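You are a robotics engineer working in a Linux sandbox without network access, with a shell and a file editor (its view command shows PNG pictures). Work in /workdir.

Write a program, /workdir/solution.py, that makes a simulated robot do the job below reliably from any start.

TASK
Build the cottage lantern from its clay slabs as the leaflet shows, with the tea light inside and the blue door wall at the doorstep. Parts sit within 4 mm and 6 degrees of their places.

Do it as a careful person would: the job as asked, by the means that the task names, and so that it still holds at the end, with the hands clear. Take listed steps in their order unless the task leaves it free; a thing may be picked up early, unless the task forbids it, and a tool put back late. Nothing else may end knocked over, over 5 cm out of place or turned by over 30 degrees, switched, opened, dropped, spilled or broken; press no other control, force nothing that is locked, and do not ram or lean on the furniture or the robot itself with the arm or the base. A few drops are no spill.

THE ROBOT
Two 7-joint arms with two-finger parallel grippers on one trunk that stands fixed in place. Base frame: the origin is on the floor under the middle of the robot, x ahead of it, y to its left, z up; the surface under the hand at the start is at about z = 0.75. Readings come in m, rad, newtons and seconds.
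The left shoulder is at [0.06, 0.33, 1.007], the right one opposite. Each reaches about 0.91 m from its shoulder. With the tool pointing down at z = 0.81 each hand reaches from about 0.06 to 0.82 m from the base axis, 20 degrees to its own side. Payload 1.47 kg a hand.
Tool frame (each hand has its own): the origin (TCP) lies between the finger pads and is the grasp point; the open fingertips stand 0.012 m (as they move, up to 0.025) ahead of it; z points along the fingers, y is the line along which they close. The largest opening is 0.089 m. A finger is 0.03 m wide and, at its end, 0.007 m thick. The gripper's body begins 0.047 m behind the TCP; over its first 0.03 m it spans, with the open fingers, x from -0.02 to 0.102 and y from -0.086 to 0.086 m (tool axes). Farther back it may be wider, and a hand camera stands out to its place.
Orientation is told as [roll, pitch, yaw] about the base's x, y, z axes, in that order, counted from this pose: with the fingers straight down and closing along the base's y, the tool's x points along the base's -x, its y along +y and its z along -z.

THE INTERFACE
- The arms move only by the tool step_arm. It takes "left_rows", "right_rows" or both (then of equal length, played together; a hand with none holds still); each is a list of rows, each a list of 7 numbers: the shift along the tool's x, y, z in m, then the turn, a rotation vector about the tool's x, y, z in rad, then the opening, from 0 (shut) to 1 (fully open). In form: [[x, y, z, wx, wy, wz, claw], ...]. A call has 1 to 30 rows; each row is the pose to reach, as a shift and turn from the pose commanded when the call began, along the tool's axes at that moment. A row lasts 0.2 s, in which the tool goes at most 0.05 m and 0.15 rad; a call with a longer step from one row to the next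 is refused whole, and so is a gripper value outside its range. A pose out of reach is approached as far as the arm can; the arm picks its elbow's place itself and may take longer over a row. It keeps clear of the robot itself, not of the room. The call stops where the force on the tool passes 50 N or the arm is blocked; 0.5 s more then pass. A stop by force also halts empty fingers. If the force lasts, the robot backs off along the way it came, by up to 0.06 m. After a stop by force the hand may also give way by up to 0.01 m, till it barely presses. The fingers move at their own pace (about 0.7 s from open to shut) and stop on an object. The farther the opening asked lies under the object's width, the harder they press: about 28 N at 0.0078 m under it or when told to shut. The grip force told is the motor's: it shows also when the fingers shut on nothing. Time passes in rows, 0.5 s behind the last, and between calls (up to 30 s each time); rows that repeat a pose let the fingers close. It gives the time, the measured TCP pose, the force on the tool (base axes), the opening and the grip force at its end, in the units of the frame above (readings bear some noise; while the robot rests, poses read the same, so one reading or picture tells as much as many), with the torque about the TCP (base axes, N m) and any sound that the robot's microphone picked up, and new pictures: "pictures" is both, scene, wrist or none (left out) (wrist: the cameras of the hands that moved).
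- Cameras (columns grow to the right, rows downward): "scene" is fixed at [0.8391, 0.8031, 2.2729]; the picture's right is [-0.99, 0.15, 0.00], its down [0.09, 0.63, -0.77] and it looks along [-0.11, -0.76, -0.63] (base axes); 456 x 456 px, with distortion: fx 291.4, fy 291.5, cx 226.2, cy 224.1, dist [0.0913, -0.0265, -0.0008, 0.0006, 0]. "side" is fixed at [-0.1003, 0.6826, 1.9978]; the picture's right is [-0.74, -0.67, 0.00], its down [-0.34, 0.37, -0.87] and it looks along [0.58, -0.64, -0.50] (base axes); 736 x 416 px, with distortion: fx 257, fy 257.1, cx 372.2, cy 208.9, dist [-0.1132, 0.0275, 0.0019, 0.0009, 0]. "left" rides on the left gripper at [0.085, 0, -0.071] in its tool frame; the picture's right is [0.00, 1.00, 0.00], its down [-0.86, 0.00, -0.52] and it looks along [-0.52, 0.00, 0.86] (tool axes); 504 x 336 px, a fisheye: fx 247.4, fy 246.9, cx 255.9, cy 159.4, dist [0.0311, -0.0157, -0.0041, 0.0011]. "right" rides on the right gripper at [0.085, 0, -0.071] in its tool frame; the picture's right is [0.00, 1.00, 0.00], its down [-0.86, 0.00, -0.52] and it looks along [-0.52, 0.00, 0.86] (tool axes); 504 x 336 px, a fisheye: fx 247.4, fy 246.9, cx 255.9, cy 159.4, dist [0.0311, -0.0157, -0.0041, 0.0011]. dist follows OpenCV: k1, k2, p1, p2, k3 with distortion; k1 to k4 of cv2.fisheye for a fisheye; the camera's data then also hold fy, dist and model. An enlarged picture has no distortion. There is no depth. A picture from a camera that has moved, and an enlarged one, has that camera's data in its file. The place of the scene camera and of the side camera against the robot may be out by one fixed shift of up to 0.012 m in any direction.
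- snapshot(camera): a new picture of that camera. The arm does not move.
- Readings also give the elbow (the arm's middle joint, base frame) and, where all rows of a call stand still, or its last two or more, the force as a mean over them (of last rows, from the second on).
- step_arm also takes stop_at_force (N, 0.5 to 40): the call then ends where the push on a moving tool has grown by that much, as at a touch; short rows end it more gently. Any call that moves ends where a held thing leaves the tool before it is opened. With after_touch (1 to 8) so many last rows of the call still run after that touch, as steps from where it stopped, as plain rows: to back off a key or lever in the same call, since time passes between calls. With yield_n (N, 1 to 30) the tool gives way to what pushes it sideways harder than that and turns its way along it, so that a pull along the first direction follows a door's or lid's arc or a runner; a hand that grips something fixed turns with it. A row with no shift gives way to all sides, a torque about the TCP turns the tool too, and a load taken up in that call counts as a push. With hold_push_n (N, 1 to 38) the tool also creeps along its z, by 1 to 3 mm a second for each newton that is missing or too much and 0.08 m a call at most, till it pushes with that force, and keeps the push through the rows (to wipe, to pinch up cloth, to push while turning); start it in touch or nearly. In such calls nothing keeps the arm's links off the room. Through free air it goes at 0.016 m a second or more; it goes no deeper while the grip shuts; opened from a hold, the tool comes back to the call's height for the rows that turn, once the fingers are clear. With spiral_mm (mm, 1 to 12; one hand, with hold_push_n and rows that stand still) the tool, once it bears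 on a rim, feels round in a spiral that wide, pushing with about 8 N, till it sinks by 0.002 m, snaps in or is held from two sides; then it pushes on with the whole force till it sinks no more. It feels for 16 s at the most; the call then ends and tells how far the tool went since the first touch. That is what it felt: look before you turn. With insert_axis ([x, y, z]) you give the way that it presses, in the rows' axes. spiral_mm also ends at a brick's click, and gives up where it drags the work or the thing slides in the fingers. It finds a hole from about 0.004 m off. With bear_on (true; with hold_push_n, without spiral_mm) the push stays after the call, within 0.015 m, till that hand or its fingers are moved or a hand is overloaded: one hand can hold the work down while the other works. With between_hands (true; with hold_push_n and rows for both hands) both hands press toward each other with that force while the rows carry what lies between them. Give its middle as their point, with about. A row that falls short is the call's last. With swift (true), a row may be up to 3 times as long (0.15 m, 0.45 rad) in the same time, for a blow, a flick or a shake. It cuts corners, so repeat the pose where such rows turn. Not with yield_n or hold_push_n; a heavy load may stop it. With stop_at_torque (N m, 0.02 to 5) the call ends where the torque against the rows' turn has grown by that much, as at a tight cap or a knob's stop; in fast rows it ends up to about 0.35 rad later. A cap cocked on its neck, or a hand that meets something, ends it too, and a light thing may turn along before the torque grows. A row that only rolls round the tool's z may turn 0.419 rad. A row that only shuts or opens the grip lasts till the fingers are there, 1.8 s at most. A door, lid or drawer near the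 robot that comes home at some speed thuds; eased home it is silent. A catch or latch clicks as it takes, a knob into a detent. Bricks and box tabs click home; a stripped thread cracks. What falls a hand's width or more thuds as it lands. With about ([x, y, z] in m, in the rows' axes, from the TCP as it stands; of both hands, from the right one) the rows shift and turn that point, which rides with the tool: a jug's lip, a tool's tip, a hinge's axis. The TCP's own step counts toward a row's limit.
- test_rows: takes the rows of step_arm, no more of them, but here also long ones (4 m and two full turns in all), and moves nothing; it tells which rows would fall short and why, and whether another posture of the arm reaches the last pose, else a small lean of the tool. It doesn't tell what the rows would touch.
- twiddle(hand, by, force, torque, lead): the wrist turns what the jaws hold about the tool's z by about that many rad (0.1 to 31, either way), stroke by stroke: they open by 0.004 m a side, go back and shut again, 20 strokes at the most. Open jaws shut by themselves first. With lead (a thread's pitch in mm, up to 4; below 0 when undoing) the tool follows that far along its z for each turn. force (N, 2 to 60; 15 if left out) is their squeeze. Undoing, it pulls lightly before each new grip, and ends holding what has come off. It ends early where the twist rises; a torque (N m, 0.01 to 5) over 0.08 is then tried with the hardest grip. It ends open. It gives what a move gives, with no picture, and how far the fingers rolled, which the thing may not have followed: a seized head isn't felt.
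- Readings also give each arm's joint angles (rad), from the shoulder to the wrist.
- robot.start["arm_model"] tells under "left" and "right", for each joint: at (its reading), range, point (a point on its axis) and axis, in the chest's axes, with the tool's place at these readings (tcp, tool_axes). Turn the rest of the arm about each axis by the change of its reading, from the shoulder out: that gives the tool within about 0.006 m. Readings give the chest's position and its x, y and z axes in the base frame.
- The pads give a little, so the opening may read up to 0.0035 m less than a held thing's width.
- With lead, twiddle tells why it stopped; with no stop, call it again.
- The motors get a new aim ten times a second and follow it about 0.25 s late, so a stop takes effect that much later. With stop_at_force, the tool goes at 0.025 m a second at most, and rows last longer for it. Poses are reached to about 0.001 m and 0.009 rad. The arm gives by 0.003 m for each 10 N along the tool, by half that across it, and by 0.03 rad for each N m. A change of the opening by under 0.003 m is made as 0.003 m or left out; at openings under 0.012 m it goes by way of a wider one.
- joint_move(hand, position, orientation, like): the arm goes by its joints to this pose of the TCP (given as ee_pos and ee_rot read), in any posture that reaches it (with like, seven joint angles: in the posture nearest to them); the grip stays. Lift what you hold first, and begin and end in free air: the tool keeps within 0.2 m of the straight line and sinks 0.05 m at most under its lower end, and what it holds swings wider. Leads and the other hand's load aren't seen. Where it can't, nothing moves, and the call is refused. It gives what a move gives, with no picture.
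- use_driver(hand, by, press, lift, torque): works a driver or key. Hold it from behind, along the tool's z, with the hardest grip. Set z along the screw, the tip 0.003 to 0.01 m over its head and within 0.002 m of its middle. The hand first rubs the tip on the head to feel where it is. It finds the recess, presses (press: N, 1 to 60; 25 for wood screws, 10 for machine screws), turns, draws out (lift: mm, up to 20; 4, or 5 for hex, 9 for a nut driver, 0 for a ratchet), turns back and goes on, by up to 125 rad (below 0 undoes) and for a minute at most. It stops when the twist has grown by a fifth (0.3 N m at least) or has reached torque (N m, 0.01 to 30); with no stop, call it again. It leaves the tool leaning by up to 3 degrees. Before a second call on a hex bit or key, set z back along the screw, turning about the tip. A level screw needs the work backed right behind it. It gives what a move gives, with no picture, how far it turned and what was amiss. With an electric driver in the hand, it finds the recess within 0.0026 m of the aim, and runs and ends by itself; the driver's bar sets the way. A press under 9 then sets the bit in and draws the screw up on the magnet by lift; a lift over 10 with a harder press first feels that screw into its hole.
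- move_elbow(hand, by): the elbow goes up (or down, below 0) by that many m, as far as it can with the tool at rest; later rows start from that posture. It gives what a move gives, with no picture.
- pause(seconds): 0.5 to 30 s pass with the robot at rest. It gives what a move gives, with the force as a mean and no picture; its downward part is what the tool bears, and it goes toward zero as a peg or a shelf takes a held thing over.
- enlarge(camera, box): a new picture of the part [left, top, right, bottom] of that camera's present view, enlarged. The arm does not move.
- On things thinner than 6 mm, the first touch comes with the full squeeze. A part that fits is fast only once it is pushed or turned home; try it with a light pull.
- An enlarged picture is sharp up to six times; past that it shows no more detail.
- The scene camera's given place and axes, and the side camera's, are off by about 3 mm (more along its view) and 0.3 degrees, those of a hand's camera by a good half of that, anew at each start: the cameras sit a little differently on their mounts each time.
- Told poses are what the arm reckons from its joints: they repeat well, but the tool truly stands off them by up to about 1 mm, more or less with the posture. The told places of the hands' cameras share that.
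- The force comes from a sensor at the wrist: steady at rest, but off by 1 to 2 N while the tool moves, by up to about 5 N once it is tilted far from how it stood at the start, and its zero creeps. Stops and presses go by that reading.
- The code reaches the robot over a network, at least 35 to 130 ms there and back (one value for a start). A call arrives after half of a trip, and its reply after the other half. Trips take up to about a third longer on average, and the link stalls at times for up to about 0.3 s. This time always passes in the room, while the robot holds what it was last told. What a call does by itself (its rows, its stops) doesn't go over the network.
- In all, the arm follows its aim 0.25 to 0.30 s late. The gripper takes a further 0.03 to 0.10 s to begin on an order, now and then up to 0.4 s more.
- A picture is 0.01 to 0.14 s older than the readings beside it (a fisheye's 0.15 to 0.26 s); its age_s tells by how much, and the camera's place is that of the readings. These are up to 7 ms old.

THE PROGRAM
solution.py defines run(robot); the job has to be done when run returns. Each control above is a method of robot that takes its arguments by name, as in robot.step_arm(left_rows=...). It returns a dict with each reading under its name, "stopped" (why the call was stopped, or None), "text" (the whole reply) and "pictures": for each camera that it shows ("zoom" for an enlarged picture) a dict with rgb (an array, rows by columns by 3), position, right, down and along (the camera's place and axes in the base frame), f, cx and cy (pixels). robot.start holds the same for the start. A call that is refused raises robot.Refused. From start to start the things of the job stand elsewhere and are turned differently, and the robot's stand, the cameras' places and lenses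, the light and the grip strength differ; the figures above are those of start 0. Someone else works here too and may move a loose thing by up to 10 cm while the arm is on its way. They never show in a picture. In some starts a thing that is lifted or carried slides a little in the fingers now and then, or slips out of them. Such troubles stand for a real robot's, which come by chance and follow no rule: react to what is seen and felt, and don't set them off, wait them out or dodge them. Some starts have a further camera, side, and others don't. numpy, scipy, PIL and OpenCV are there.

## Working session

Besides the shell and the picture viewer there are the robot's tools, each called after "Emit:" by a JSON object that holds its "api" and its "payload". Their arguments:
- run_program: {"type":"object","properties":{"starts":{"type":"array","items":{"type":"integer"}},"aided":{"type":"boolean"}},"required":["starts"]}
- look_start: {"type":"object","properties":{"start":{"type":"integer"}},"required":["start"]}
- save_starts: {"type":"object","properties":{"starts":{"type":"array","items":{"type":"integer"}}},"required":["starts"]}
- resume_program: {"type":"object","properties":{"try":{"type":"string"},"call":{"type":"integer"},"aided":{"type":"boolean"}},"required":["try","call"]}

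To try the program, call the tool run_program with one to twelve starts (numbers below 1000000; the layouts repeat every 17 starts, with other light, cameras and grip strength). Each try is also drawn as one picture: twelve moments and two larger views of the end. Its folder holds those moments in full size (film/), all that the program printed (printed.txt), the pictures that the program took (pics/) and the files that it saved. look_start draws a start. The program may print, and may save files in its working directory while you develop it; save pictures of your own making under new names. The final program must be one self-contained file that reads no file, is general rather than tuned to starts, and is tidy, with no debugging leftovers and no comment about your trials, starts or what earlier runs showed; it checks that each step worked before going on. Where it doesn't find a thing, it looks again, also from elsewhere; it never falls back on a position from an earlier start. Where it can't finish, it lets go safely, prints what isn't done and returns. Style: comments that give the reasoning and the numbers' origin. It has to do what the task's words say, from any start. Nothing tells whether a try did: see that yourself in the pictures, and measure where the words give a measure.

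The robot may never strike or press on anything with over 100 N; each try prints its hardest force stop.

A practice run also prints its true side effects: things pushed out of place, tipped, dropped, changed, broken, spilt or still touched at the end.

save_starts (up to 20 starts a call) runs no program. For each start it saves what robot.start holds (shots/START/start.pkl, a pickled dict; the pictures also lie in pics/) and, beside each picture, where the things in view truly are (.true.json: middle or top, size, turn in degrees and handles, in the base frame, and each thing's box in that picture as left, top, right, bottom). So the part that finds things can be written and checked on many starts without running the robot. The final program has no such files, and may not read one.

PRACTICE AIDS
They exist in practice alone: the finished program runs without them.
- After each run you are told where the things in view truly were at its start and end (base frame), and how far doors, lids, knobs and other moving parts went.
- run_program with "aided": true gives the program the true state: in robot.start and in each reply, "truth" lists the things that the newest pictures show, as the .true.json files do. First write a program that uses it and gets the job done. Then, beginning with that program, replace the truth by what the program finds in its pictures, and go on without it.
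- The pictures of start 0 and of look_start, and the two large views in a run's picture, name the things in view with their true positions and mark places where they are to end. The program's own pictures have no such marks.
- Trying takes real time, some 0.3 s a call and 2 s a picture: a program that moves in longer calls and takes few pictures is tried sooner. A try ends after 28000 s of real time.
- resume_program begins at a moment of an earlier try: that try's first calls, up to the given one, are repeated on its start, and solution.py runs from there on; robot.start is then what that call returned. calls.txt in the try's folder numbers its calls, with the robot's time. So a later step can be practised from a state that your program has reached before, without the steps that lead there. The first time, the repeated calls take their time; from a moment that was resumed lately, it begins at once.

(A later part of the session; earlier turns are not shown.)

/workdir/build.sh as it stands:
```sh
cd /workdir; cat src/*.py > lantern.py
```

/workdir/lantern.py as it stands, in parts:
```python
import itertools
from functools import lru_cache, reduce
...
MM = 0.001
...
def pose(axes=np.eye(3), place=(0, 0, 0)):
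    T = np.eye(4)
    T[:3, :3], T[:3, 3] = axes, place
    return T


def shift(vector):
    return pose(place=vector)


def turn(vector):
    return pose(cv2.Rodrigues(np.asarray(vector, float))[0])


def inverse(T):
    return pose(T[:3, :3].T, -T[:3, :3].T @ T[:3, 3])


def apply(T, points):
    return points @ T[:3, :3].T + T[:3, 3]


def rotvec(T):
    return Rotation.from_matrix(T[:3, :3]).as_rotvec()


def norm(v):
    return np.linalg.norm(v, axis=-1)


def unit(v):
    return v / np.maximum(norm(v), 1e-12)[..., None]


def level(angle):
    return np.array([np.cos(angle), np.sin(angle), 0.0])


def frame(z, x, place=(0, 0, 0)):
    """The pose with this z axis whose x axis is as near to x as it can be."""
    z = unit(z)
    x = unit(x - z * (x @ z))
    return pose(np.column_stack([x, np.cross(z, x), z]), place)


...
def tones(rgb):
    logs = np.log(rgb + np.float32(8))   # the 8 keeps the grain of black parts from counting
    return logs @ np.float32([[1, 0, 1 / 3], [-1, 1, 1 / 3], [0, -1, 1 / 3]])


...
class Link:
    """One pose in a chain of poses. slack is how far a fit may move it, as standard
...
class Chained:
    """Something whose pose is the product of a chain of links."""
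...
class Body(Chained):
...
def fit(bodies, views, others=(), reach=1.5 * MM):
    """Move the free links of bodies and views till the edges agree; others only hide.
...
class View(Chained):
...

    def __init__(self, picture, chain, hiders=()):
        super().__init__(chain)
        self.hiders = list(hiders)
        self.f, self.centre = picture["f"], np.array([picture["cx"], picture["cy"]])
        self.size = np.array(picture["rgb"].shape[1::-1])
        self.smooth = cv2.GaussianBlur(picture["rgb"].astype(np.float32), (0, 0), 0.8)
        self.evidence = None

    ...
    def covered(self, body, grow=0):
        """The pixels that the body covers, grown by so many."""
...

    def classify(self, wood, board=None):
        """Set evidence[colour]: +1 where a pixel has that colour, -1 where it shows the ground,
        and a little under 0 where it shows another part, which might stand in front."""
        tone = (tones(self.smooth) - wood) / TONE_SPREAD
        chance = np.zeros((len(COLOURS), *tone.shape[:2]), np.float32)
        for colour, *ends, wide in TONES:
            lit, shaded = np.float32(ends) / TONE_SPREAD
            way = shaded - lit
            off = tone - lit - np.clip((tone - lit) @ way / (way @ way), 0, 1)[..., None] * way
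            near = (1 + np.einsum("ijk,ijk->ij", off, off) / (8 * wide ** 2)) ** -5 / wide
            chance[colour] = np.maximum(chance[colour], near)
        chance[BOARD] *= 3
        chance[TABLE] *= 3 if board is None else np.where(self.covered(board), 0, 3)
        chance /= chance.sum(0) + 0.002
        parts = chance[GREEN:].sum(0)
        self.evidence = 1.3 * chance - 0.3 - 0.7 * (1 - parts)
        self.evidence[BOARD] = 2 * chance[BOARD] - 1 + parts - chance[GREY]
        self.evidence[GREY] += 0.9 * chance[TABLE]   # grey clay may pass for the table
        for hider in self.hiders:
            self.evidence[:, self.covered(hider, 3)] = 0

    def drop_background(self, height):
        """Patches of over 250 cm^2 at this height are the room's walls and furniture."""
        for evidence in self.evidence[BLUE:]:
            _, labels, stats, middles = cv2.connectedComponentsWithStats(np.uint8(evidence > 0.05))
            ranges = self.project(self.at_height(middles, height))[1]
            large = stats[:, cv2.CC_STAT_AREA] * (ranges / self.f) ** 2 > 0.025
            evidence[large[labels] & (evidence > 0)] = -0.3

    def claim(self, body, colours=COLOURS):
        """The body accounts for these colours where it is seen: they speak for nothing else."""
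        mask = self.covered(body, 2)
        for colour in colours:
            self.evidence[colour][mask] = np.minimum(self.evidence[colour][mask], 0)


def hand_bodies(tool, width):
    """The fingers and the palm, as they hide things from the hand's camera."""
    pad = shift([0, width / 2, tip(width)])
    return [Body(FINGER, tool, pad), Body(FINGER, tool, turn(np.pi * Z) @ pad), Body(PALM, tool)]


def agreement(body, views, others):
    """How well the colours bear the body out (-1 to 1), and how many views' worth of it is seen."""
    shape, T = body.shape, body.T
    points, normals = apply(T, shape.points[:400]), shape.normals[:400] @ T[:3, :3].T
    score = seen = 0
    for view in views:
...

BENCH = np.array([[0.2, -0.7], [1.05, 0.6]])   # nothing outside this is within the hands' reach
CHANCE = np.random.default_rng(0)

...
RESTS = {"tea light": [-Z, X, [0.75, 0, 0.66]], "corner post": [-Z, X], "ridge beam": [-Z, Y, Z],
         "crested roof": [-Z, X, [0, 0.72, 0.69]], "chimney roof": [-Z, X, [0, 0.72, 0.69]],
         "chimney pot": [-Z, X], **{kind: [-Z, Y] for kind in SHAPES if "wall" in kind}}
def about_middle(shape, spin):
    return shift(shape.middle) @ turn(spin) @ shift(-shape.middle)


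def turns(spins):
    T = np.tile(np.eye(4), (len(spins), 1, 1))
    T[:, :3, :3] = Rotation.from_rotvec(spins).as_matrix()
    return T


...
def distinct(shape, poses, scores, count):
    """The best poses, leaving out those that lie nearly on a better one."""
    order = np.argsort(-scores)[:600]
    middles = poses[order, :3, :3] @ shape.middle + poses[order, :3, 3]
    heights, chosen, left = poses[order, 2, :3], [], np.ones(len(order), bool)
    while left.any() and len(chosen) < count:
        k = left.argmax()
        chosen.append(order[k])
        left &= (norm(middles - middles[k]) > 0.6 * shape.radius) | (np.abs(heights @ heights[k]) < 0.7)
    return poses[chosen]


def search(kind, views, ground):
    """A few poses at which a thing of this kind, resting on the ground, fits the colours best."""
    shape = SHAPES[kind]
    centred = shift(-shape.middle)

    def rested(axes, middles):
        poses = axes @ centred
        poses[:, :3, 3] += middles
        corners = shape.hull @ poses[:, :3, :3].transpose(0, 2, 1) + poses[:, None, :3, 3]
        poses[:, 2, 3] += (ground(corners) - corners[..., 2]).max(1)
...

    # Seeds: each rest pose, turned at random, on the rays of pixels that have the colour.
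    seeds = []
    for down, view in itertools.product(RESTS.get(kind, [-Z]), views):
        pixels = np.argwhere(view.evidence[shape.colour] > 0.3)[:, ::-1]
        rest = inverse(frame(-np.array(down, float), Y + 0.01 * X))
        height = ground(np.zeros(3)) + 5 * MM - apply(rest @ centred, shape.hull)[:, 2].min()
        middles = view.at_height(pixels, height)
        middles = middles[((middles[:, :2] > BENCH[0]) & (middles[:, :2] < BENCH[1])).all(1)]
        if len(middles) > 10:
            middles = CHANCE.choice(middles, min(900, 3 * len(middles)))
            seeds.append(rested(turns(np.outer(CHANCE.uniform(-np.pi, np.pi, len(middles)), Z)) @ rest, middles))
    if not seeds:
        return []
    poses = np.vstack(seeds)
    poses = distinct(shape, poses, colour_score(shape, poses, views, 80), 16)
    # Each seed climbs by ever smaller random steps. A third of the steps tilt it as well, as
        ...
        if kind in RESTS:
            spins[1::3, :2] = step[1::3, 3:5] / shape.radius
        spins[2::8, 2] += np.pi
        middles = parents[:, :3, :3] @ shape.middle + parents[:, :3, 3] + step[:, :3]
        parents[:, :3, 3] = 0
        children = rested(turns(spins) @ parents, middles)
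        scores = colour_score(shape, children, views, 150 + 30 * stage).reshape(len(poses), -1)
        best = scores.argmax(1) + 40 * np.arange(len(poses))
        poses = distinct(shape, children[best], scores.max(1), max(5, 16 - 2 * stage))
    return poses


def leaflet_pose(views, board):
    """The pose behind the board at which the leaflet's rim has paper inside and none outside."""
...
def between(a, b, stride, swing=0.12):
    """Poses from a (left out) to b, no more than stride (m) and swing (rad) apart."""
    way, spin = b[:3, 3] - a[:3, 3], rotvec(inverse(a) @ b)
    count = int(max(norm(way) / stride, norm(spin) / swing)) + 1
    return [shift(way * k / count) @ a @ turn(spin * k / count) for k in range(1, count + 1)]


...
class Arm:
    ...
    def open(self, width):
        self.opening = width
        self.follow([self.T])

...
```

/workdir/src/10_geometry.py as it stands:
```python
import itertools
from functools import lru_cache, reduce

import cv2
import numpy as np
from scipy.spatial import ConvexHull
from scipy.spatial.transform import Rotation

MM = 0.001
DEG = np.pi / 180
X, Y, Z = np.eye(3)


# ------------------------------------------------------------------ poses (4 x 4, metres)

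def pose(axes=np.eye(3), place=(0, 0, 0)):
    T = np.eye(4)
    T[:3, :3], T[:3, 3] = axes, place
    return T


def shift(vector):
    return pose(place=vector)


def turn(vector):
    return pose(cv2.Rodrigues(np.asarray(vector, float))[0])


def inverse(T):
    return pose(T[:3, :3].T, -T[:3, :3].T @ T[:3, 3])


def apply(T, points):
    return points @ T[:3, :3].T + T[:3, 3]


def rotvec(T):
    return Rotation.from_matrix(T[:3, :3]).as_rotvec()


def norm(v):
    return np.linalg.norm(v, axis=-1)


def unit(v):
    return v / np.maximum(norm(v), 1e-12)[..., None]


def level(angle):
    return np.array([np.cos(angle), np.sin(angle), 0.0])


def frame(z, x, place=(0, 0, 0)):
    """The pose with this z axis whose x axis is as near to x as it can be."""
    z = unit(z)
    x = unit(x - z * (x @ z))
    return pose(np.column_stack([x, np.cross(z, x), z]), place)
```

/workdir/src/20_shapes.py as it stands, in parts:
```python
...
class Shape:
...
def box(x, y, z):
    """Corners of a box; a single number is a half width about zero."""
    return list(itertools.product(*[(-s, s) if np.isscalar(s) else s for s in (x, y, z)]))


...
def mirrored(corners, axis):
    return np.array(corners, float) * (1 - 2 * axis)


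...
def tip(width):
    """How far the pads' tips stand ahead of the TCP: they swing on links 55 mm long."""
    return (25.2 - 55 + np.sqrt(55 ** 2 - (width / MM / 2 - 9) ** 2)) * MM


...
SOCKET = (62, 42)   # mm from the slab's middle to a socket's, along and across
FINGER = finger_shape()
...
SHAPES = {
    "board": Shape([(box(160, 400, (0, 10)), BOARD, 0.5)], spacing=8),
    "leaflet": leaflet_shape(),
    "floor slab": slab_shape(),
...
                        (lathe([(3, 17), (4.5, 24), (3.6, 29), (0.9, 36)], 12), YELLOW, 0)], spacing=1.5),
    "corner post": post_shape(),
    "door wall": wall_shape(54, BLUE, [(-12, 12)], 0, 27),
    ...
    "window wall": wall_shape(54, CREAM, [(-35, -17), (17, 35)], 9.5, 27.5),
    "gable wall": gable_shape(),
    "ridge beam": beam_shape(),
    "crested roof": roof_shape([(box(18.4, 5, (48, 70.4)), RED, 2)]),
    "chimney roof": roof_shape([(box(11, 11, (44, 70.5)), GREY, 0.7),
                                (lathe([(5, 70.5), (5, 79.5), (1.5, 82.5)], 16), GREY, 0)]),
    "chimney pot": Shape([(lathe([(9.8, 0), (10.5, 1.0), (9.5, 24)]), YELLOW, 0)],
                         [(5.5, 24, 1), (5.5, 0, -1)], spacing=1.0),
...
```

```bash
cd /workdir && python - <<'E'
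s=open('/workdir/src/50_search.py').read()
s=s.replace("(np.abs(heights @ heights[k]) < 0.7)","(heights @ heights[k] < 0.8)")
s=s.replace('''def search(kind, views, ground):
    """A few poses at which a thing of this kind, resting on the ground, fits the colours best."""''','''def search(kind, views, ground, area=BENCH):
    """A few poses in the area at which a thing of this kind, at rest, fits the colours best."""''')
s=s.replace("(middles[:, :2] > BENCH[0]) & (middles[:, :2] < BENCH[1])","(middles[:, :2] > area[0]) & (middles[:, :2] < area[1])")
s=s.replace("BENCH = np.array([[0.2, -0.7], [1.05, 0.6]])","BENCH = np.array([[0.2, -0.65], [0.92, 0.55]])")
s=s.replace("max(5, 16 - 2 * stage))","max(6, 16 - 2 * stage))")
open('/workdir/src/50_search.py','w').write(s)
E
cat > src/55_scene.py <<'E'


# ------------------------------------------------------------------ the leaflet's steps

class Place:
    """Where one part belongs: mm from the middle of the slab's top, and quarter turns.

    entry is how far above its seat the part first comes between its neighbours. rests_on is
    the kind of part that it must line up with, and span the distance of those two spots from
    its middle; without them it lines up with the slab.
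    """

    def __init__(self, kind, at, quarters, entry, rests_on=None, span=0):
        self.kind, self.T = kind, shift(np.array(at) * MM) @ turn(quarters * np.pi / 2 * Z)
        self.entry, self.rests_on, self.span = entry * MM, rests_on, span * MM
        self.part = None


def leaflet_steps():
    """Heights add up from the parts' sizes: sockets 16 deep, posts 92, walls 38, notch 58."""
    x, y = SOCKET
    post = "corner post"
    return [
        [Place("tea light", (0, 0, -3), 0, 3)],
        [Place(post, (a * x, b * y, 30), k, 16) for k, (a, b) in enumerate([(1, 1), (-1, 1), (-1, -1), (1, -1)])],
        [Place("door wall", (0, -y, 0), 0, 76, post, x), Place("long grey wall", (0, y, 0), 0, 76, post, x),
         *[Place("short grey wall", (a * x, 0, 0), 1, 76, post, y) for a in (1, -1)]],
        [Place("window wall", (0, b * y, 38), 0, 38, post, x) for b in (1, -1)],
        [Place("gable wall", (a * x, 0, 38), 1, 38, post, y) for a in (1, -1)],
        [Place("ridge beam", (0, 0, 90.4), 0, 13, "gable wall", x)],
        [Place("crested roof", (a * 55.3, 0, 68.8), 0, 18, "ridge beam", 25) for a in (1, -1)],
        [Place("chimney roof", (0, 0, 68.8), 0, 12, "ridge beam", 25)],
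        [Place("chimney pot", (0, 0, 139.3), 0, 12, "chimney roof", 5)],
    ]


ROUND = ("tea light", "chimney pot")


def symmetries(kind):
    """The turns that leave a part looking the same."""
    if kind in ROUND:
        return turns(np.outer(np.arange(12) * np.pi / 6, Z))
    return turns([0 * Z, np.pi * (unit(X + Y) if kind == "corner post" else Z)])


def lookalikes(kind):
    """The turns that only change details: a post's grooves, the pot's taper, a wall's top."""
    spins = {"corner post": np.outer([1, 2, 3], np.pi / 2 * Z), "floor slab": [np.pi * Z],
             "chimney pot": [np.pi * X], "window wall": [np.pi * X], "door wall": [np.pi * X]}
    return [np.eye(4), *[about_middle(SHAPES[kind], spin) for spin in spins.get(kind, [])]]


def difference(kind, a, b):
    """How far apart two poses of a part are: its middle (m), and the least turn (rad)."""
    change = inverse(a) @ b
    if kind in ROUND:
        angle = np.arccos(np.clip(change[2, 2], -1, 1))
    else:
        angle = min(norm(rotvec(change @ same)) for same in symmetries(kind))
    middle = SHAPES[kind].middle
    return norm(apply(change, middle) - middle), angle


# ------------------------------------------------------------------ what lies where

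LOST, LOOSE, HELD, PLACED = "lost", "loose", "held", "placed"


class Thing(Body):
    def __init__(self, kind):
        super().__init__(SHAPES[kind], np.eye(4))
        self.kind, self.state, self.place = kind, LOST, None

    def set(self, state, *chain, place=None):
        if self.place:
            self.place.part = None
        self.state, self.place = state, place
        if place:
            place.part = self
        if chain:
            self.chain = Chained(chain).chain


class Scene:
    def __init__(self):
        self.steps = leaflet_steps()
        self.board = self.leaflet = None
        self.slab, self.site = Thing("floor slab"), Link(np.eye(4))   # placed parts move with the site
        self.racks = []
        # Larger things are sought first, as a small shape would fit into a large one's colour.
        self.parts = sorted((Thing(place.kind) for step in self.steps for place in step),
                            key=lambda part: -part.shape.radius)

    def bodies(self, *but):
        things = [thing for thing in (self.slab, *self.parts) if thing.state != LOST]
        return [body for body in (*things, *self.racks, self.leaflet) if body and body not in but]

    def ground(self, points):
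        """The height of the table, the board or the slab under each point."""
        if self.board is None:
            return np.full(points.shape[:-1], TABLE_HEIGHT)
        height = np.full(points.shape[:-1], self.board.T[2, 3])
        tops = [(self.board.T @ shift(10 * MM * Z), (160, 400))] + [(self.site.T, (92, 74))] * (self.slab.state != LOST)
        for T, half in tops:
            over = (np.abs(apply(inverse(T), points)[..., :2]) < np.array(half) * MM).all(-1)
            height = np.where(over, T[2, 3], height)
        return height

    def lay_slab(self, T):
        self.site.T = frame(Z, T[:3, 0], T[:3, 3])
        self.slab.set(LOOSE, self.site)

    def read(self, view):
        view.classify(self.board)
        if self.leaflet:
            view.claim(self.leaflet)
            view.drop_background(TABLE_HEIGHT)
        return view

    def find_furniture(self, views):
        """The board, then the leaflet behind it, whose drawings must not be taken for parts."""
        for T in search("board", views, self.ground)[:1]:
            board = Body(SHAPES["board"], Link(frame(Z, T[:3, 0] * np.sign(T[0, 0]), T[:3, 3]), [20, 20, 1, .1, .1, 3]))
            fit([board], views, reach=20 * MM)
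            if board.support > 0.3:
                self.board = board
                leaflet = Body(SHAPES["leaflet"], Link(leaflet_pose(views, board), [5, 5, 1, .1, .1, 2]))
                fit([leaflet], views, reach=5 * MM)
                self.leaflet = Body(leaflet.shape, leaflet.T)
                for view in views:
                    self.read(view)

    def judge(self, thing, poses, views, reach=3 * MM):
        """Fit the thing from each of the poses. Returns the best fit, with its merit (0 to 1)."""
        others, best, merit = self.bodies(thing), None, 0
        for T in poses:
            body = Body(thing.shape, Link(T, [5, 5, 2, 3, 3, 5] if thing.kind in RESTS else [5, 5, 1, .2, .2, 3]))
            fit([body], views, others, reach)
            colour, seen = agreement(body, views, others)
            # A glimpse proves little, and parts seldom come to rest upside down.
            value = np.sqrt(max(colour, 0)) * body.support * seen / (seen + 0.1 * len(views))
            value *= 0.8 if body.T[2, 2] < -0.3 and thing.kind not in ("corner post", "chimney pot") else 1
            if value > merit:
                best, merit = body.T, value
        return best, merit

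    def seek(self, thing, views, area=BENCH):
        """The best pose for the thing among the colours that nothing else accounts for."""
        views = [view.without(self.bodies(thing), thing.shape.colour) for view in views]
        T, merit = self.judge(thing, search(thing.kind, views, self.ground, area), views)
        return self.judge(thing, [T @ same for same in lookalikes(thing.kind)], views, MM) if merit else (T, 0)

    def find(self, thing, views):
        T, merit = self.seek(thing, views)
        if merit > FOUND:
            self.lay_slab(T) if thing is self.slab else thing.set(LOOSE, T)

    def drop_missing(self, views):
        """Whatever is in plain view but doesn't show its colour is no longer there."""
        for thing in (self.slab, *self.parts):
            if thing.state in (LOOSE, PLACED):
                colour, seen = agreement(thing, views, self.bodies(thing))
                if seen > 0.5 and colour < 0.1:
                    thing.set(LOST)

    def add_racks(self):
        """Each wall that stands on the board at first is held by two low strips."""
        for part in self.parts:
            if "wall" in part.kind and part.state == LOOSE and part.T[2, 2] > 0.95:
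                self.racks.append(Body(RACK, frame(Z, part.T[:3, 0], part.T[:3, 3])))

    def goal(self, place):
        """The place's pose, moved along with the parts that it rests on or slides between."""
        T = place.T
        supports = [part for part in self.parts if part.state == PLACED and part.kind == place.rests_on]
        if supports:
            spots, moves = apply(T, np.outer([-1, 1], place.span * X) + place.entry * Z), []
            for spot in spots:
                part = min(supports, key=lambda part: norm(part.place.T[:2, 3] - spot[:2]))
                moves.append(apply(part.chain[1].T @ inverse(part.place.T), spot) - spot)
            T = shift(np.mean(moves, 0) * [1, 1, 0]) @ T @ turn(Z * ((moves[1] - moves[0]) @ T[:3, 1]) / (2 * place.span))
        return self.site.T @ T
E
python - <<'E'
s=open('/workdir/src/50_search.py').read()
s=s.replace("CHANCE = np","TABLE_HEIGHT = 0.75\nFOUND = 0.2   # the least merit of a true find\nCHANCE = np")
open('/workdir/src/50_search.py','w').write(s)
s=open('/workdir/src/20_shapes.py').read()
s=s.replace('''PALM = Shape''','''RACK = Shape([(box(28.5, y, (0, 6)), BOARD, 0) for y in ((-10.5, -4.5), (4.5, 10.5))])
PALM = Shape''')
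open('/workdir/src/20_shapes.py','w').write(s)
s=open('/workdir/src/45_view.py').read()
s=s.replace('''    def __init__(self, picture, chain, hiders=()):
        super().__init__(chain)
        self.hiders = list(hiders)
''','''    def __init__(self, picture, chain, hiders=(), wood=None):
        super().__init__(chain)
        self.hiders, self.wood = list(hiders), wood
''').replace("def classify(self, wood, board=None):","def classify(self, board):").replace("tones(self.smooth) - wood)","tones(self.smooth) - self.wood)")
a=s.index('    def claim');b=s.index('def hand_bodies')
s=s[:a]+'''    def claim(self, body, colours=COLOURS):
        """The body accounts for these colours where it is seen: they speak for nothing else."""
        mask = self.covered(body, 2)
        for colour in colours:
            self.evidence[colour][mask] = np.minimum(self.evidence[colour][mask], 0)

    def without(self, bodies, colour):
        """A copy in which the bodies have claimed their share of this colour, or of its like."""
        view = copy.copy(self)
        view.evidence = self.evidence.copy()
        alike = next(({*pair} for pair in ((CREAM, GREY), (RED, BROWN)) if colour in pair), {colour})
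        for body in bodies:
            if alike & set(body.shape.colours):
                view.claim(body, [colour])
        return view


'''+s[b:]
open('/workdir/src/45_view.py','w').write(s)
s=open('/workdir/src/10_geometry.py').read()
s=s.replace("import itertools","import copy\nimport itertools")
open('/workdir/src/10_geometry.py','w').write(s)
E
cat > src/65_room.py <<'E'


# ------------------------------------------------------------------ room for the hand

def hand_boxes(inner, outer):
    """The hand as boxes (ranges of x, |y|, z in the tool's axes), for all openings between
    inner and outer. Measured from pictures of one hand taken by the other."""
    h0, h = inner / 2 / MM, outer / 2 / MM
    t, t0 = max(tip(inner), tip(outer)) / MM, min(tip(inner), tip(outer)) / MM
    return MM * np.array([
        [(-12.5, 12.5), (h0, h + 7), (t0 - 41, t)], [(-16, 16), (h0, h + 7), (t0 - 41, t - 2.5)],   # pad
        [(-8.5, 8.5), (h0, h + 13.5), (t0 - 41, t - 10)], [(-15, 15), (h0, h + 18), (t0 - 52, t - 40)],
        [(-15, 15), (0, h + 18), (-60, t - 52)],                                                   # inner links
        [(-8, 8), (0, h + 32), (-60, t - 50)], [(-8, 8), (0, min(h + 50, 86)), (-70, t - 57)],     # outer links
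        [(-25, 35), (0, 53), (-100, -46)], [(-39, 37), (0, 53), (-150, -100)],                     # palm
        [(-59, -30), (0, 21), (-125, -84)],                                                        # sensor
        [(70, 114), (0, 16), (-101, -64)], [(35, 80), (0, 8), (-128, -88)],                        # camera
        [(-55, 55), (0, 55), (-310, -150)]])                                                       # wrist


def box_corners(boxes):
    corners = np.vstack([box(*ranges) for ranges in boxes])
    return np.vstack([corners, mirrored(corners, Y)])


def gap(points, boxes, far=0.03):
    """The least distance from the points to the boxes (and their mirror images), up to far."""
    points = np.c_[points[:, 0], np.abs(points[:, 1]), points[:, 2]]
    near = ((points > boxes[:, :, 0].min(0) - far) & (points < boxes[:, :, 1].max(0) + far)).all(1)
    points = np.float32(points[near, None])
    outside = np.maximum(np.maximum(np.float32(boxes[:, :, 0]) - points, points - np.float32(boxes[:, :, 1])), 0)
    return np.sqrt(np.einsum("nbk,nbk->nb", outside, outside).min(initial=far ** 2))


@lru_cache
def hand_shape(width_mm):
    """One hand as an obstacle to the other."""
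    boxes = hand_boxes(width_mm * MM, width_mm * MM) / MM
    return Shape([(corners, DARK, 0) for ranges in boxes for corners in (box(*ranges), mirrored(box(*ranges), Y))], spacing=5)


class Room:
    """The obstacles as they stand now, as clouds of surface points."""

    def __init__(self, bodies, ground):
        self.ground = ground
        self.clouds = [apply(body.T, body.shape.cloud) for body in bodies]
        self.bounds = np.array([(cloud.min(0), cloud.max(0)) for cloud in self.clouds]).reshape(-1, 2, 3)

    def near(self, points, far):
        close = ((self.bounds[:, 0] < points.max(0) + far) & (self.bounds[:, 1] > points.min(0) - far)).all(1)
        return np.vstack([np.zeros((0, 3)), *itertools.compress(self.clouds, close)])

    def around(self, T, boxes, far=0.03):
        """The boxes' distance from the things, at this pose."""
        return gap(apply(inverse(T), self.near(apply(T, box_corners(boxes)), far)), boxes, far)

    def over_ground(self, poses, corners):
        corners = corners @ poses[..., :3, :3].swapaxes(-1, -2) + poses[..., None, :3, 3]
        return (corners[..., 2] - self.ground(corners)).min(-1)

    def round_forearm(self, pivots, far=0.03):
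        """The distance from the things of the arm between elbow and wrist, 0.06 m in radius."""
        spine = np.linspace(pivots[3], pivots[5], 10)
        points = self.near(spine, 0.06 + far)[::3]
        return min(norm(points[:, None] - spine).min(initial=0.06 + far), (spine[:, 2] - self.ground(spine)).min()) - 0.06


# ------------------------------------------------------------------ ways to hold a part

def pinches(kind):
    """Pairs of faces that the pads can take: (axis, width, spots between the faces, how far
    the tips may reach past a spot, what speaks against it). Lengths in mm."""
    if kind in ROUND:
        width, spots, depths = {"tea light": (38, [10], (5, 0, -4)), "chimney pot": (20, [9, 15], (8, 3, -2))}[kind]
        return [(level(k * np.pi / 12), width, [z * Z for z in spots], depths, 0) for k in range(12)]
    if kind == "corner post":
        return [(axis, 24, np.outer([-33, -20, 0, 20, 33], Z), (13, 7, 2), 0) for axis in (X, Y)]
    if kind == "ridge beam":
        return [(Y, 14, [(x, 0, 12) for x in (0, -18, 18, -38, 38, -62, 62)], (8, 4, 0), 0),
                (Z, 22.9, [(x, 0, 11.45) for x in (0, -20, 20, -37, 37)], (4.5, 2), 1)]
    if "roof" in kind:
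        handle = [(Y, 10)] if kind == "crested roof" else [(X, 22), (Y, 22)]
        slopes = [(unit(np.array([0, side * 44.5, 64.2])), 6.6, [(x, side * y, z) for x in (-12, 12) for y, z in ((30, 27.7), (54, 11.1))],
                   (8, 2), 3) for side in (1, -1)]
        return [*[(axis, width, [(0, 0, 61), (0, 0, 66)], (9, 5, 1), 0) for axis, width in handle], *slopes,
                (X, 53.6, [(0, 0, 48.5), (0, 33, 25.7), (0, -33, 25.7)], (10, 3), 3)]
    half, _, top = SHAPES[kind].corners.max(0) / MM
    grip = 50 if kind == "gable wall" else 30
    faces = [(x, 0, z) for x, z in [(0, grip), *itertools.product((14 - half, half - 14), (12, min(grip, 38)))]]
    edges = [(X, 2 * half, [(0, 0, 19), (0, 0, 30)], (2,), 2)] if half < 40 else []
    if kind != "gable wall":
        edges.append((Z, top, [(x, 0, top / 2) for x in (0, 16 - half, half - 16)], (2,), 2))
    return [(Y, 8, faces, (11, 6, 1), 0), *edges]


class Holds:
    """All the tool's poses, in a part's axes, that pinch it: from every side, in steps of 15 degrees."""

    def __init__(self, kind):
        self.shape, rows = SHAPES[kind], []
        for axis, width, spots, depths, cost in pinches(kind):
            first = unit(np.cross(axis, Z if abs(axis[2]) < 0.5 else X))
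            for angle, side, spot, depth in itertools.product(np.arange(24) * np.pi / 12, (1, -1), spots, depths):
                z = np.cos(angle) * first + np.sin(angle) * np.cross(axis, first)
                T = pose(np.column_stack([side * np.cross(axis, z), side * axis, z]),
                         np.array(spot) * MM + (depth * MM - tip(width * MM)) * z)
                rows.append((T, width * MM, cost + ((depths[0] - depth) / 8) ** 2, np.array(spot) * MM))
        self.T, self.width, self.cost, self.spot = map(np.array, zip(*rows))
        self.fits = lru_cache(None)(self._fits)

    def _fits(self, k):
        """Whether the hand gets there without meeting the part itself, but with its pads."""
        boxes = hand_boxes(self.width[k] + 2.4 * MM, self.width[k] + 16 * MM)
        boxes[:, 2] += [-0.03, MM]
        return gap(apply(inverse(self.T[k]), np.vstack([self.shape.points, self.shape.cloud])), boxes, 2 * MM) > MM


holds_of = lru_cache(Holds)
E
sh build.sh; python -c "
from lantern import *
import time
for k in SHAPES:
    if k in RESTS:
        t=time.time();h=holds_of(k);t1=time.time();f=[h.fits(i) for i in range(0,len(h.T),7)];print(k,len(h.T),np.mean(f).round(2),round(t1-t,2),round((time.time()-t1)/len(f)*1e3,1),len(SHAPES[k].cloud))
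"
```

```text
tea light 1728 1.0 0.06 0.6 945
corner post 1440 0.77 0.05 0.8 1018
door wall 864 0.75 0.03 0.7 869
long grey wall 864 0.75 0.03 0.7 885
short grey wall 960 0.83 0.03 0.5 591
window wall 864 0.75 0.03 0.7 971
gable wall 816 0.65 0.03 0.7 886
ridge beam 1488 0.61 0.05 0.8 1243
crested roof 1344 0.51 0.05 0.9 1099
chimney roof 1632 0.49 0.06 0.9 1217
chimney pot 3456 0.2 0.12 0.7 972
```

```bash
cd /workdir && ls && wc -l src/*.py && cat build.sh && cat src/10_geometry.py src/20_shapes.py
```

```text
__pycache__
build.sh
cal0.pkl
col.npy
col.py
col2.py
col3.py
dev.py
faces.py
lantern.py
lib.py
meas.py
mont.py
pics
runs
shots
solution.py
src
start0
survey_sol.py
t1.py
t10.py
t11.py
t12.py
t2.py
t3.py
t4.py
t5.py
t6.py
t7.py
t8.py
t9.py
v
   59 src/10_geometry.py
  215 src/20_shapes.py
   41 src/30_views.py
  170 src/40_fit.py
  106 src/45_view.py
  119 src/50_search.py
  183 src/55_scene.py
  168 src/60_arm.py
  119 src/65_room.py
 1180 total
cd /workdir; cat src/*.py > lantern.py
import copy
import itertools
from functools import lru_cache, reduce

import cv2
import numpy as np
from scipy.spatial import ConvexHull
from scipy.spatial.transform import Rotation

MM = 0.001
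DEG = np.pi / 180
X, Y, Z = np.eye(3)


# ------------------------------------------------------------------ poses (4 x 4, metres)

def pose(axes=np.eye(3), place=(0, 0, 0)):
    T = np.eye(4)
    T[:3, :3], T[:3, 3] = axes, place
    return T


def shift(vector):
    return pose(place=vector)


def turn(vector):
    return pose(cv2.Rodrigues(np.asarray(vector, float))[0])


def inverse(T):
    return pose(T[:3, :3].T, -T[:3, :3].T @ T[:3, 3])


def apply(T, points):
    return points @ T[:3, :3].T + T[:3, 3]


def rotvec(T):
    return Rotation.from_matrix(T[:3, :3]).as_rotvec()


def norm(v):
    return np.linalg.norm(v, axis=-1)


def unit(v):
    return v / np.maximum(norm(v), 1e-12)[..., None]


def level(angle):
    return np.array([np.cos(angle), np.sin(angle), 0.0])


def frame(z, x, place=(0, 0, 0)):
    """The pose with this z axis whose x axis is as near to x as it can be."""
    z = unit(z)
    x = unit(x - z * (x @ z))
    return pose(np.column_stack([x, np.cross(z, x), z]), place)


# ------------------------------------------------------------------ shapes

COLOURS = BOARD, TABLE, DARK, GREEN, BROWN, RED, YELLOW, BLUE, CREAM, GREY = range(10)


class Shape:
    """A union of convex pieces, each given as (corners in mm, colour, edge radius in mm);
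    a radius of -1 marks a piece that hides and obstructs, but is not looked for.

    It keeps the pieces' planes (to tell what hides what), samples of the surface (for colour
    and clearance) and samples of the edges (to fit pictures). rims are the round holes' edges,
    as (radius, height, facing up or down), which convex pieces cannot give.
    """

    def __init__(self, pieces, rims=(), spacing=2.0):
        hulls = [ConvexHull(np.array(corners, float) * MM) for corners, _, _ in pieces]
        planes = [np.unique(hull.equations.round(6) + 0.0, axis=0) for hull in hulls]
        self.planes = np.vstack(planes)
        self.first_plane = np.cumsum([0] + [len(p) for p in planes[:-1]])
        self.pieces = [hull.points[hull.vertices] for hull in hulls]
        self.corners = np.vstack(self.pieces)
        self.hull = self.corners[ConvexHull(self.corners).vertices]
        self.middle = (self.corners.min(0) + self.corners.max(0)) / 2
        self.radius = norm(self.corners - self.middle).max()
        self.colour = pieces[0][1]
        self._sample_edges(hulls, pieces, rims, 0.75 * spacing * MM)
        self._sample_faces(hulls, pieces, spacing * MM)

    def contains(self, points):
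        outside = points @ self.planes[:, :3].T + self.planes[:, 3]
        return (np.maximum.reduceat(outside, self.first_plane, axis=1) < 1e-6).any(1)

    def hides(self, points, eye):
        """Which points have a piece between them and the eye (all in the shape's axes)."""
        at_point = points @ self.planes[:, :3].T + self.planes[:, 3]
        at_eye = self.planes[:, :3] @ eye + self.planes[:, 3]
        crossing = at_point / (at_point - at_eye + 1e-12)
        enter = np.maximum.reduceat(np.where(at_point > 0, np.where(at_eye > 0, 2, crossing), 0),
                                    self.first_plane, axis=1)
        leave = np.minimum.reduceat(np.where(at_eye > 0, crossing, 1), self.first_plane, axis=1)
        eye_outside = np.maximum.reduceat(at_eye, self.first_plane) > 0
        return ((enter < leave) & eye_outside).any(1)

    def _sample_faces(self, hulls, pieces, spacing):
        """Points from a low-discrepancy sequence: the first so many are evenly spread, too."""
        triangles = np.vstack([hull.points[hull.simplices] for hull in hulls])
        normals = np.vstack([hull.equations[:, :3] for hull in hulls])
        colours, radii = np.repeat([piece[1:] for piece in pieces], [len(h.simplices) for h in hulls], axis=0).T
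        a, b, c = triangles.transpose(1, 0, 2)
        areas = norm(np.cross(b - a, c - a)) / 2
        count = np.arange(1, areas.sum() / spacing ** 2)
        along, across = np.outer([0.7548776662, 0.5698402910], count) % 1
        owner = np.searchsorted(np.cumsum(areas), along * areas.sum())
        out = np.sqrt((np.cumsum(areas)[owner] - along * areas.sum()) / areas[owner])
        points = a[owner] + out[:, None] * ((b - a)[owner] + across[:, None] * (c - b)[owner])
        keep = ~self.contains(points + 0.1 * MM * normals[owner])
        self.cloud = np.vstack([self.corners, points[keep][:keep.sum() // 4], self.edges[::3]])
        keep &= radii[owner] >= 0
        self.points, self.normals = points[keep], normals[owner[keep]]
        self.colours = colours[owner[keep]].astype(int)

    def _sample_edges(self, hulls, pieces, rims, spacing):
        rows = []
        for hull, (_, colour, radius) in zip(hulls, pieces):
            for face, neighbours in enumerate(hull.neighbors):
                for opposite, other in enumerate(neighbours):
                    n1, n2 = hull.equations[face, :3], hull.equations[other, :3]
                    if other < face or n1 @ n2 > 0.9999:
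                        continue
                    a, b = hull.points[np.delete(hull.simplices[face], opposite)]
                    count = max(1, round(norm(b - a) / spacing))
                    rows += [[*(a + (b - a) * (k + 0.5) / count), *n1, *n2, radius * MM, colour]
                             for k in range(count)]
        rows = np.array(rows)
        at, n1, n2 = rows[:, :3], rows[:, 3:6], rows[:, 6:9]
        # Where a neighbouring piece carries a face on, the seam is no edge.
        for way in (n1 + n2, n1 - n2, n2 - n1):
            rows[self.contains(at + 0.2 * MM * unit(way) + 0.02 * MM * np.cross(n1, n2)), 9] = -1
        rows = rows[rows[:, 9] >= 0]
        solid = len(rows)
        for radius, height, facing in rims:
            for angle in np.arange(0, 2 * np.pi, spacing / (radius * MM)):
                point = (radius * level(angle) + height * Z) * MM
                rows = np.vstack([rows, [*point, *(facing * Z), *-level(angle), 0, self.colour]])
        order = np.random.default_rng(0).permutation(len(rows))
        rows, self.is_rim = rows[order], order >= solid
        self.edges, self.left, self.right = rows[:, :3], rows[:, 3:6], rows[:, 6:9]
        self.rounding, self.edge_colours, self.edge_spacing = rows[:, 9], rows[:, 10].astype(int), spacing


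def box(x, y, z):
    """Corners of a box; a single number is a half width about zero."""
    return list(itertools.product(*[(-s, s) if np.isscalar(s) else s for s in (x, y, z)]))


def lathe(profile, sides=24):
    return [radius * level(2 * np.pi * k / sides) + height * Z
            for radius, height in profile for k in range(sides)]


def along_x(outline, half):
    return [(x, y, z) for y, z in outline for x in (-half, half)]


def along_y(outline, half):
    return [(x, y, z) for x, z in outline for y in (-half, half)]


def mirrored(corners, axis):
    return np.array(corners, float) * (1 - 2 * axis)


def slab_shape():
    """Origin in the middle of the top face; x along the long side; the doorstep at -y."""
    (x0, x1), (y0, y1) = [(s - 12.3, s + 12.3) for s in SOCKET]
    blocks = [box(92, 73.8, (-22, -16)), box(92, y0, (-16, 0))]
    for side in (box(92, (y1, 73.8), (-16, 0)), box(x0, (y0, y1), (-16, 0)),
                 box((x1, 92), (y0, y1), (-16, 0)), box((-92, -x1), (y0, y1), (-16, 0))):
        blocks += [side, mirrored(side, Y)]
    step = (box(20, (-71.1, -50.2), (0, 4)), CREAM, 1)
    return Shape([(b, GREEN, 0.3) for b in blocks] + [step], [(19.9, 0, 1)], spacing=3.5)


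def bevelled(x, y, z, whole):
    """The corners of a block that is cut from a part (whole: its ranges) with bevelled ends."""
    (x0, x1), (y0, y1), (z0, z1) = np.array(whole) + [BEVEL, -BEVEL]
    return box(x, y, np.clip(z, z0, z1)) + box(np.clip(x, x0, x1), np.clip(y, y0, y1), z)


def post_shape():
    """Origin in the middle; the grooves are in the faces at -x and -y."""
    whole = [(-12, 12), (-12, 12), (-46, 46)]
    strips = [((-7.5, 12), (-7.5, 12)), ((-12, -7.5), (4.6, 12)), ((4.6, 12), (-12, -7.5)),
              ((-12, -4.6), (-12, -7.5)), ((-12, -7.5), (-7.5, -4.6))]
    return Shape([(bevelled(x, y, whole[2], whole), BROWN, 0.5) for x, y in strips])


def wall_shape(half, colour, openings=(), sill=0, lintel=0, top=38, crown=()):
    """Origin in the middle of the foot; x along the wall. openings are ranges of x."""
    whole = [(-half, half), (-4, 4), (0, 100 if crown else top)]
    ends = [-half, *itertools.chain(*openings), half] if openings else []
    blocks = [(whole[0], (lintel, top))] + [(whole[0], (0, sill))] * (sill > 0)
    blocks += [(pier, (sill, lintel)) for pier in zip(ends[::2], ends[1::2])]
    blocks = [bevelled(x, whole[1], z, whole) for x, z in blocks] + list(crown)
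    return Shape([(b, colour, 0.3) for b in blocks])


def gable_shape():
    horn = along_y([(7.5, 58), (24.2, 58), (7.5, 71)], 4)
    shoulders = along_y([(-34, 50.4), (34, 50.4), (24.2, 58), (-24.2, 58)], 4)
    return wall_shape(34, CREAM, [(-9, 9)], 9.5, 27.5, 50.4, [shoulders, horn, mirrored(horn, X)])


def beam_shape():
    """Origin in the middle of the keel's underside; x along the beam; a finial on each end."""
    body = along_x([(-7, 5.6), (7, 5.6), (7, 18.4), (0, 22.9), (-7, 18.4)], 91)
    keel = box(57.5, 6, (3, 5.6)) + box(55, 4, (0, 1))
    finial = box((83.3, 90.7), 6.6, (18.4, 30)) + box((86.3, 90.7), 3.8, (35, 35.7))
    return Shape([(b, BROWN, 0.5) for b in (body, keel, finial, mirrored(finial, X))])


def roof_shape(handle):
    """Origin between the eaves' undersides; x along the ridge."""
    slope = along_x([(0, 44.5), (64.2, 0), (67.8, 5.6), (0, 52.6)], 26.8)
    return Shape([(slope, RED, 0.3), (mirrored(slope, Y), RED, 0.3)] + handle, spacing=2.5)


def leaflet_shape():
    """Origin in the middle of its lower edge; it leans 30 degrees back, toward +x, on a foot."""
    sheet = along_y([(0, 0), (0, 3), (152, 267), (154, 265)], 210)
    return Shape([(sheet, CREAM, 0), (box((3, 170), 210, (0, 3)), CREAM, -1)], spacing=6)


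def finger_shape():
    """Origin in the middle of the pad's tip; y leads away from the other finger."""
    def plate(half, y, z):
        arc = [(half - 5 + 5 * np.cos(a), 5 * np.sin(a) - 5) for a in np.linspace(0, np.pi / 2, 4)]
        return [(side * x, at, height) for x, drop in arc for side in (1, -1) for at in y
                for height in (z[0], z[1] + drop)]
    links = [box(8.5, (7, 12), (-41, -10)), box(15, (2, 18), (-52, -41)), box(15, (0, 30), (-70, -52))]
    return Shape([(plate(15.4, (0, 1.8), (-39, -0.7)), DARK, 0.5), (plate(16, (1.8, 7), (-41, 0)), DARK, 0.3),
                  *[(link, DARK, -1) for link in links]], spacing=1.5)


def tip(width):
    """How far the pads' tips stand ahead of the TCP: they swing on links 55 mm long."""
    return (25.2 - 55 + np.sqrt(55 ** 2 - (width / MM / 2 - 9) ** 2)) * MM


BEVEL = 1.5         # mm taken off the edges round the ends of posts and walls
SOCKET = (62, 42)   # mm from the slab's middle to a socket's, along and across
FINGER = finger_shape()
RACK = Shape([(box(28.5, y, (0, 6)), BOARD, 0) for y in ((-10.5, -4.5), (4.5, 10.5))])
PALM = Shape([(box((-25, 35), 53, (-85, -46)), CREAM, 0)], spacing=20)
SHAPES = {
    "board": Shape([(box(160, 400, (0, 10)), BOARD, 0.5)], spacing=8),
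    "leaflet": leaflet_shape(),
    "floor slab": slab_shape(),
    "tea light": Shape([(lathe([(19, 0), (19, 17)], 32), CREAM, 0.7),
                        (lathe([(3, 17), (4.5, 24), (3.6, 29), (0.9, 36)], 12), YELLOW, 0)], spacing=1.5),
    "corner post": post_shape(),
    "door wall": wall_shape(54, BLUE, [(-12, 12)], 0, 27),
    "long grey wall": wall_shape(54, GREY),
    "short grey wall": wall_shape(34, GREY),
    "window wall": wall_shape(54, CREAM, [(-35, -17), (17, 35)], 9.5, 27.5),
    "gable wall": gable_shape(),
    "ridge beam": beam_shape(),
    "crested roof": roof_shape([(box(18.4, 5, (48, 70.4)), RED, 2)]),
    "chimney roof": roof_shape([(box(11, 11, (44, 70.5)), GREY, 0.7),
                                (lathe([(5, 70.5), (5, 79.5), (1.5, 82.5)], 16), GREY, 0)]),
    "chimney pot": Shape([(lathe([(9.8, 0), (10.5, 1.0), (9.5, 24)]), YELLOW, 0)],
                         [(5.5, 24, 1), (5.5, 0, -1)], spacing=1.0),
}
```

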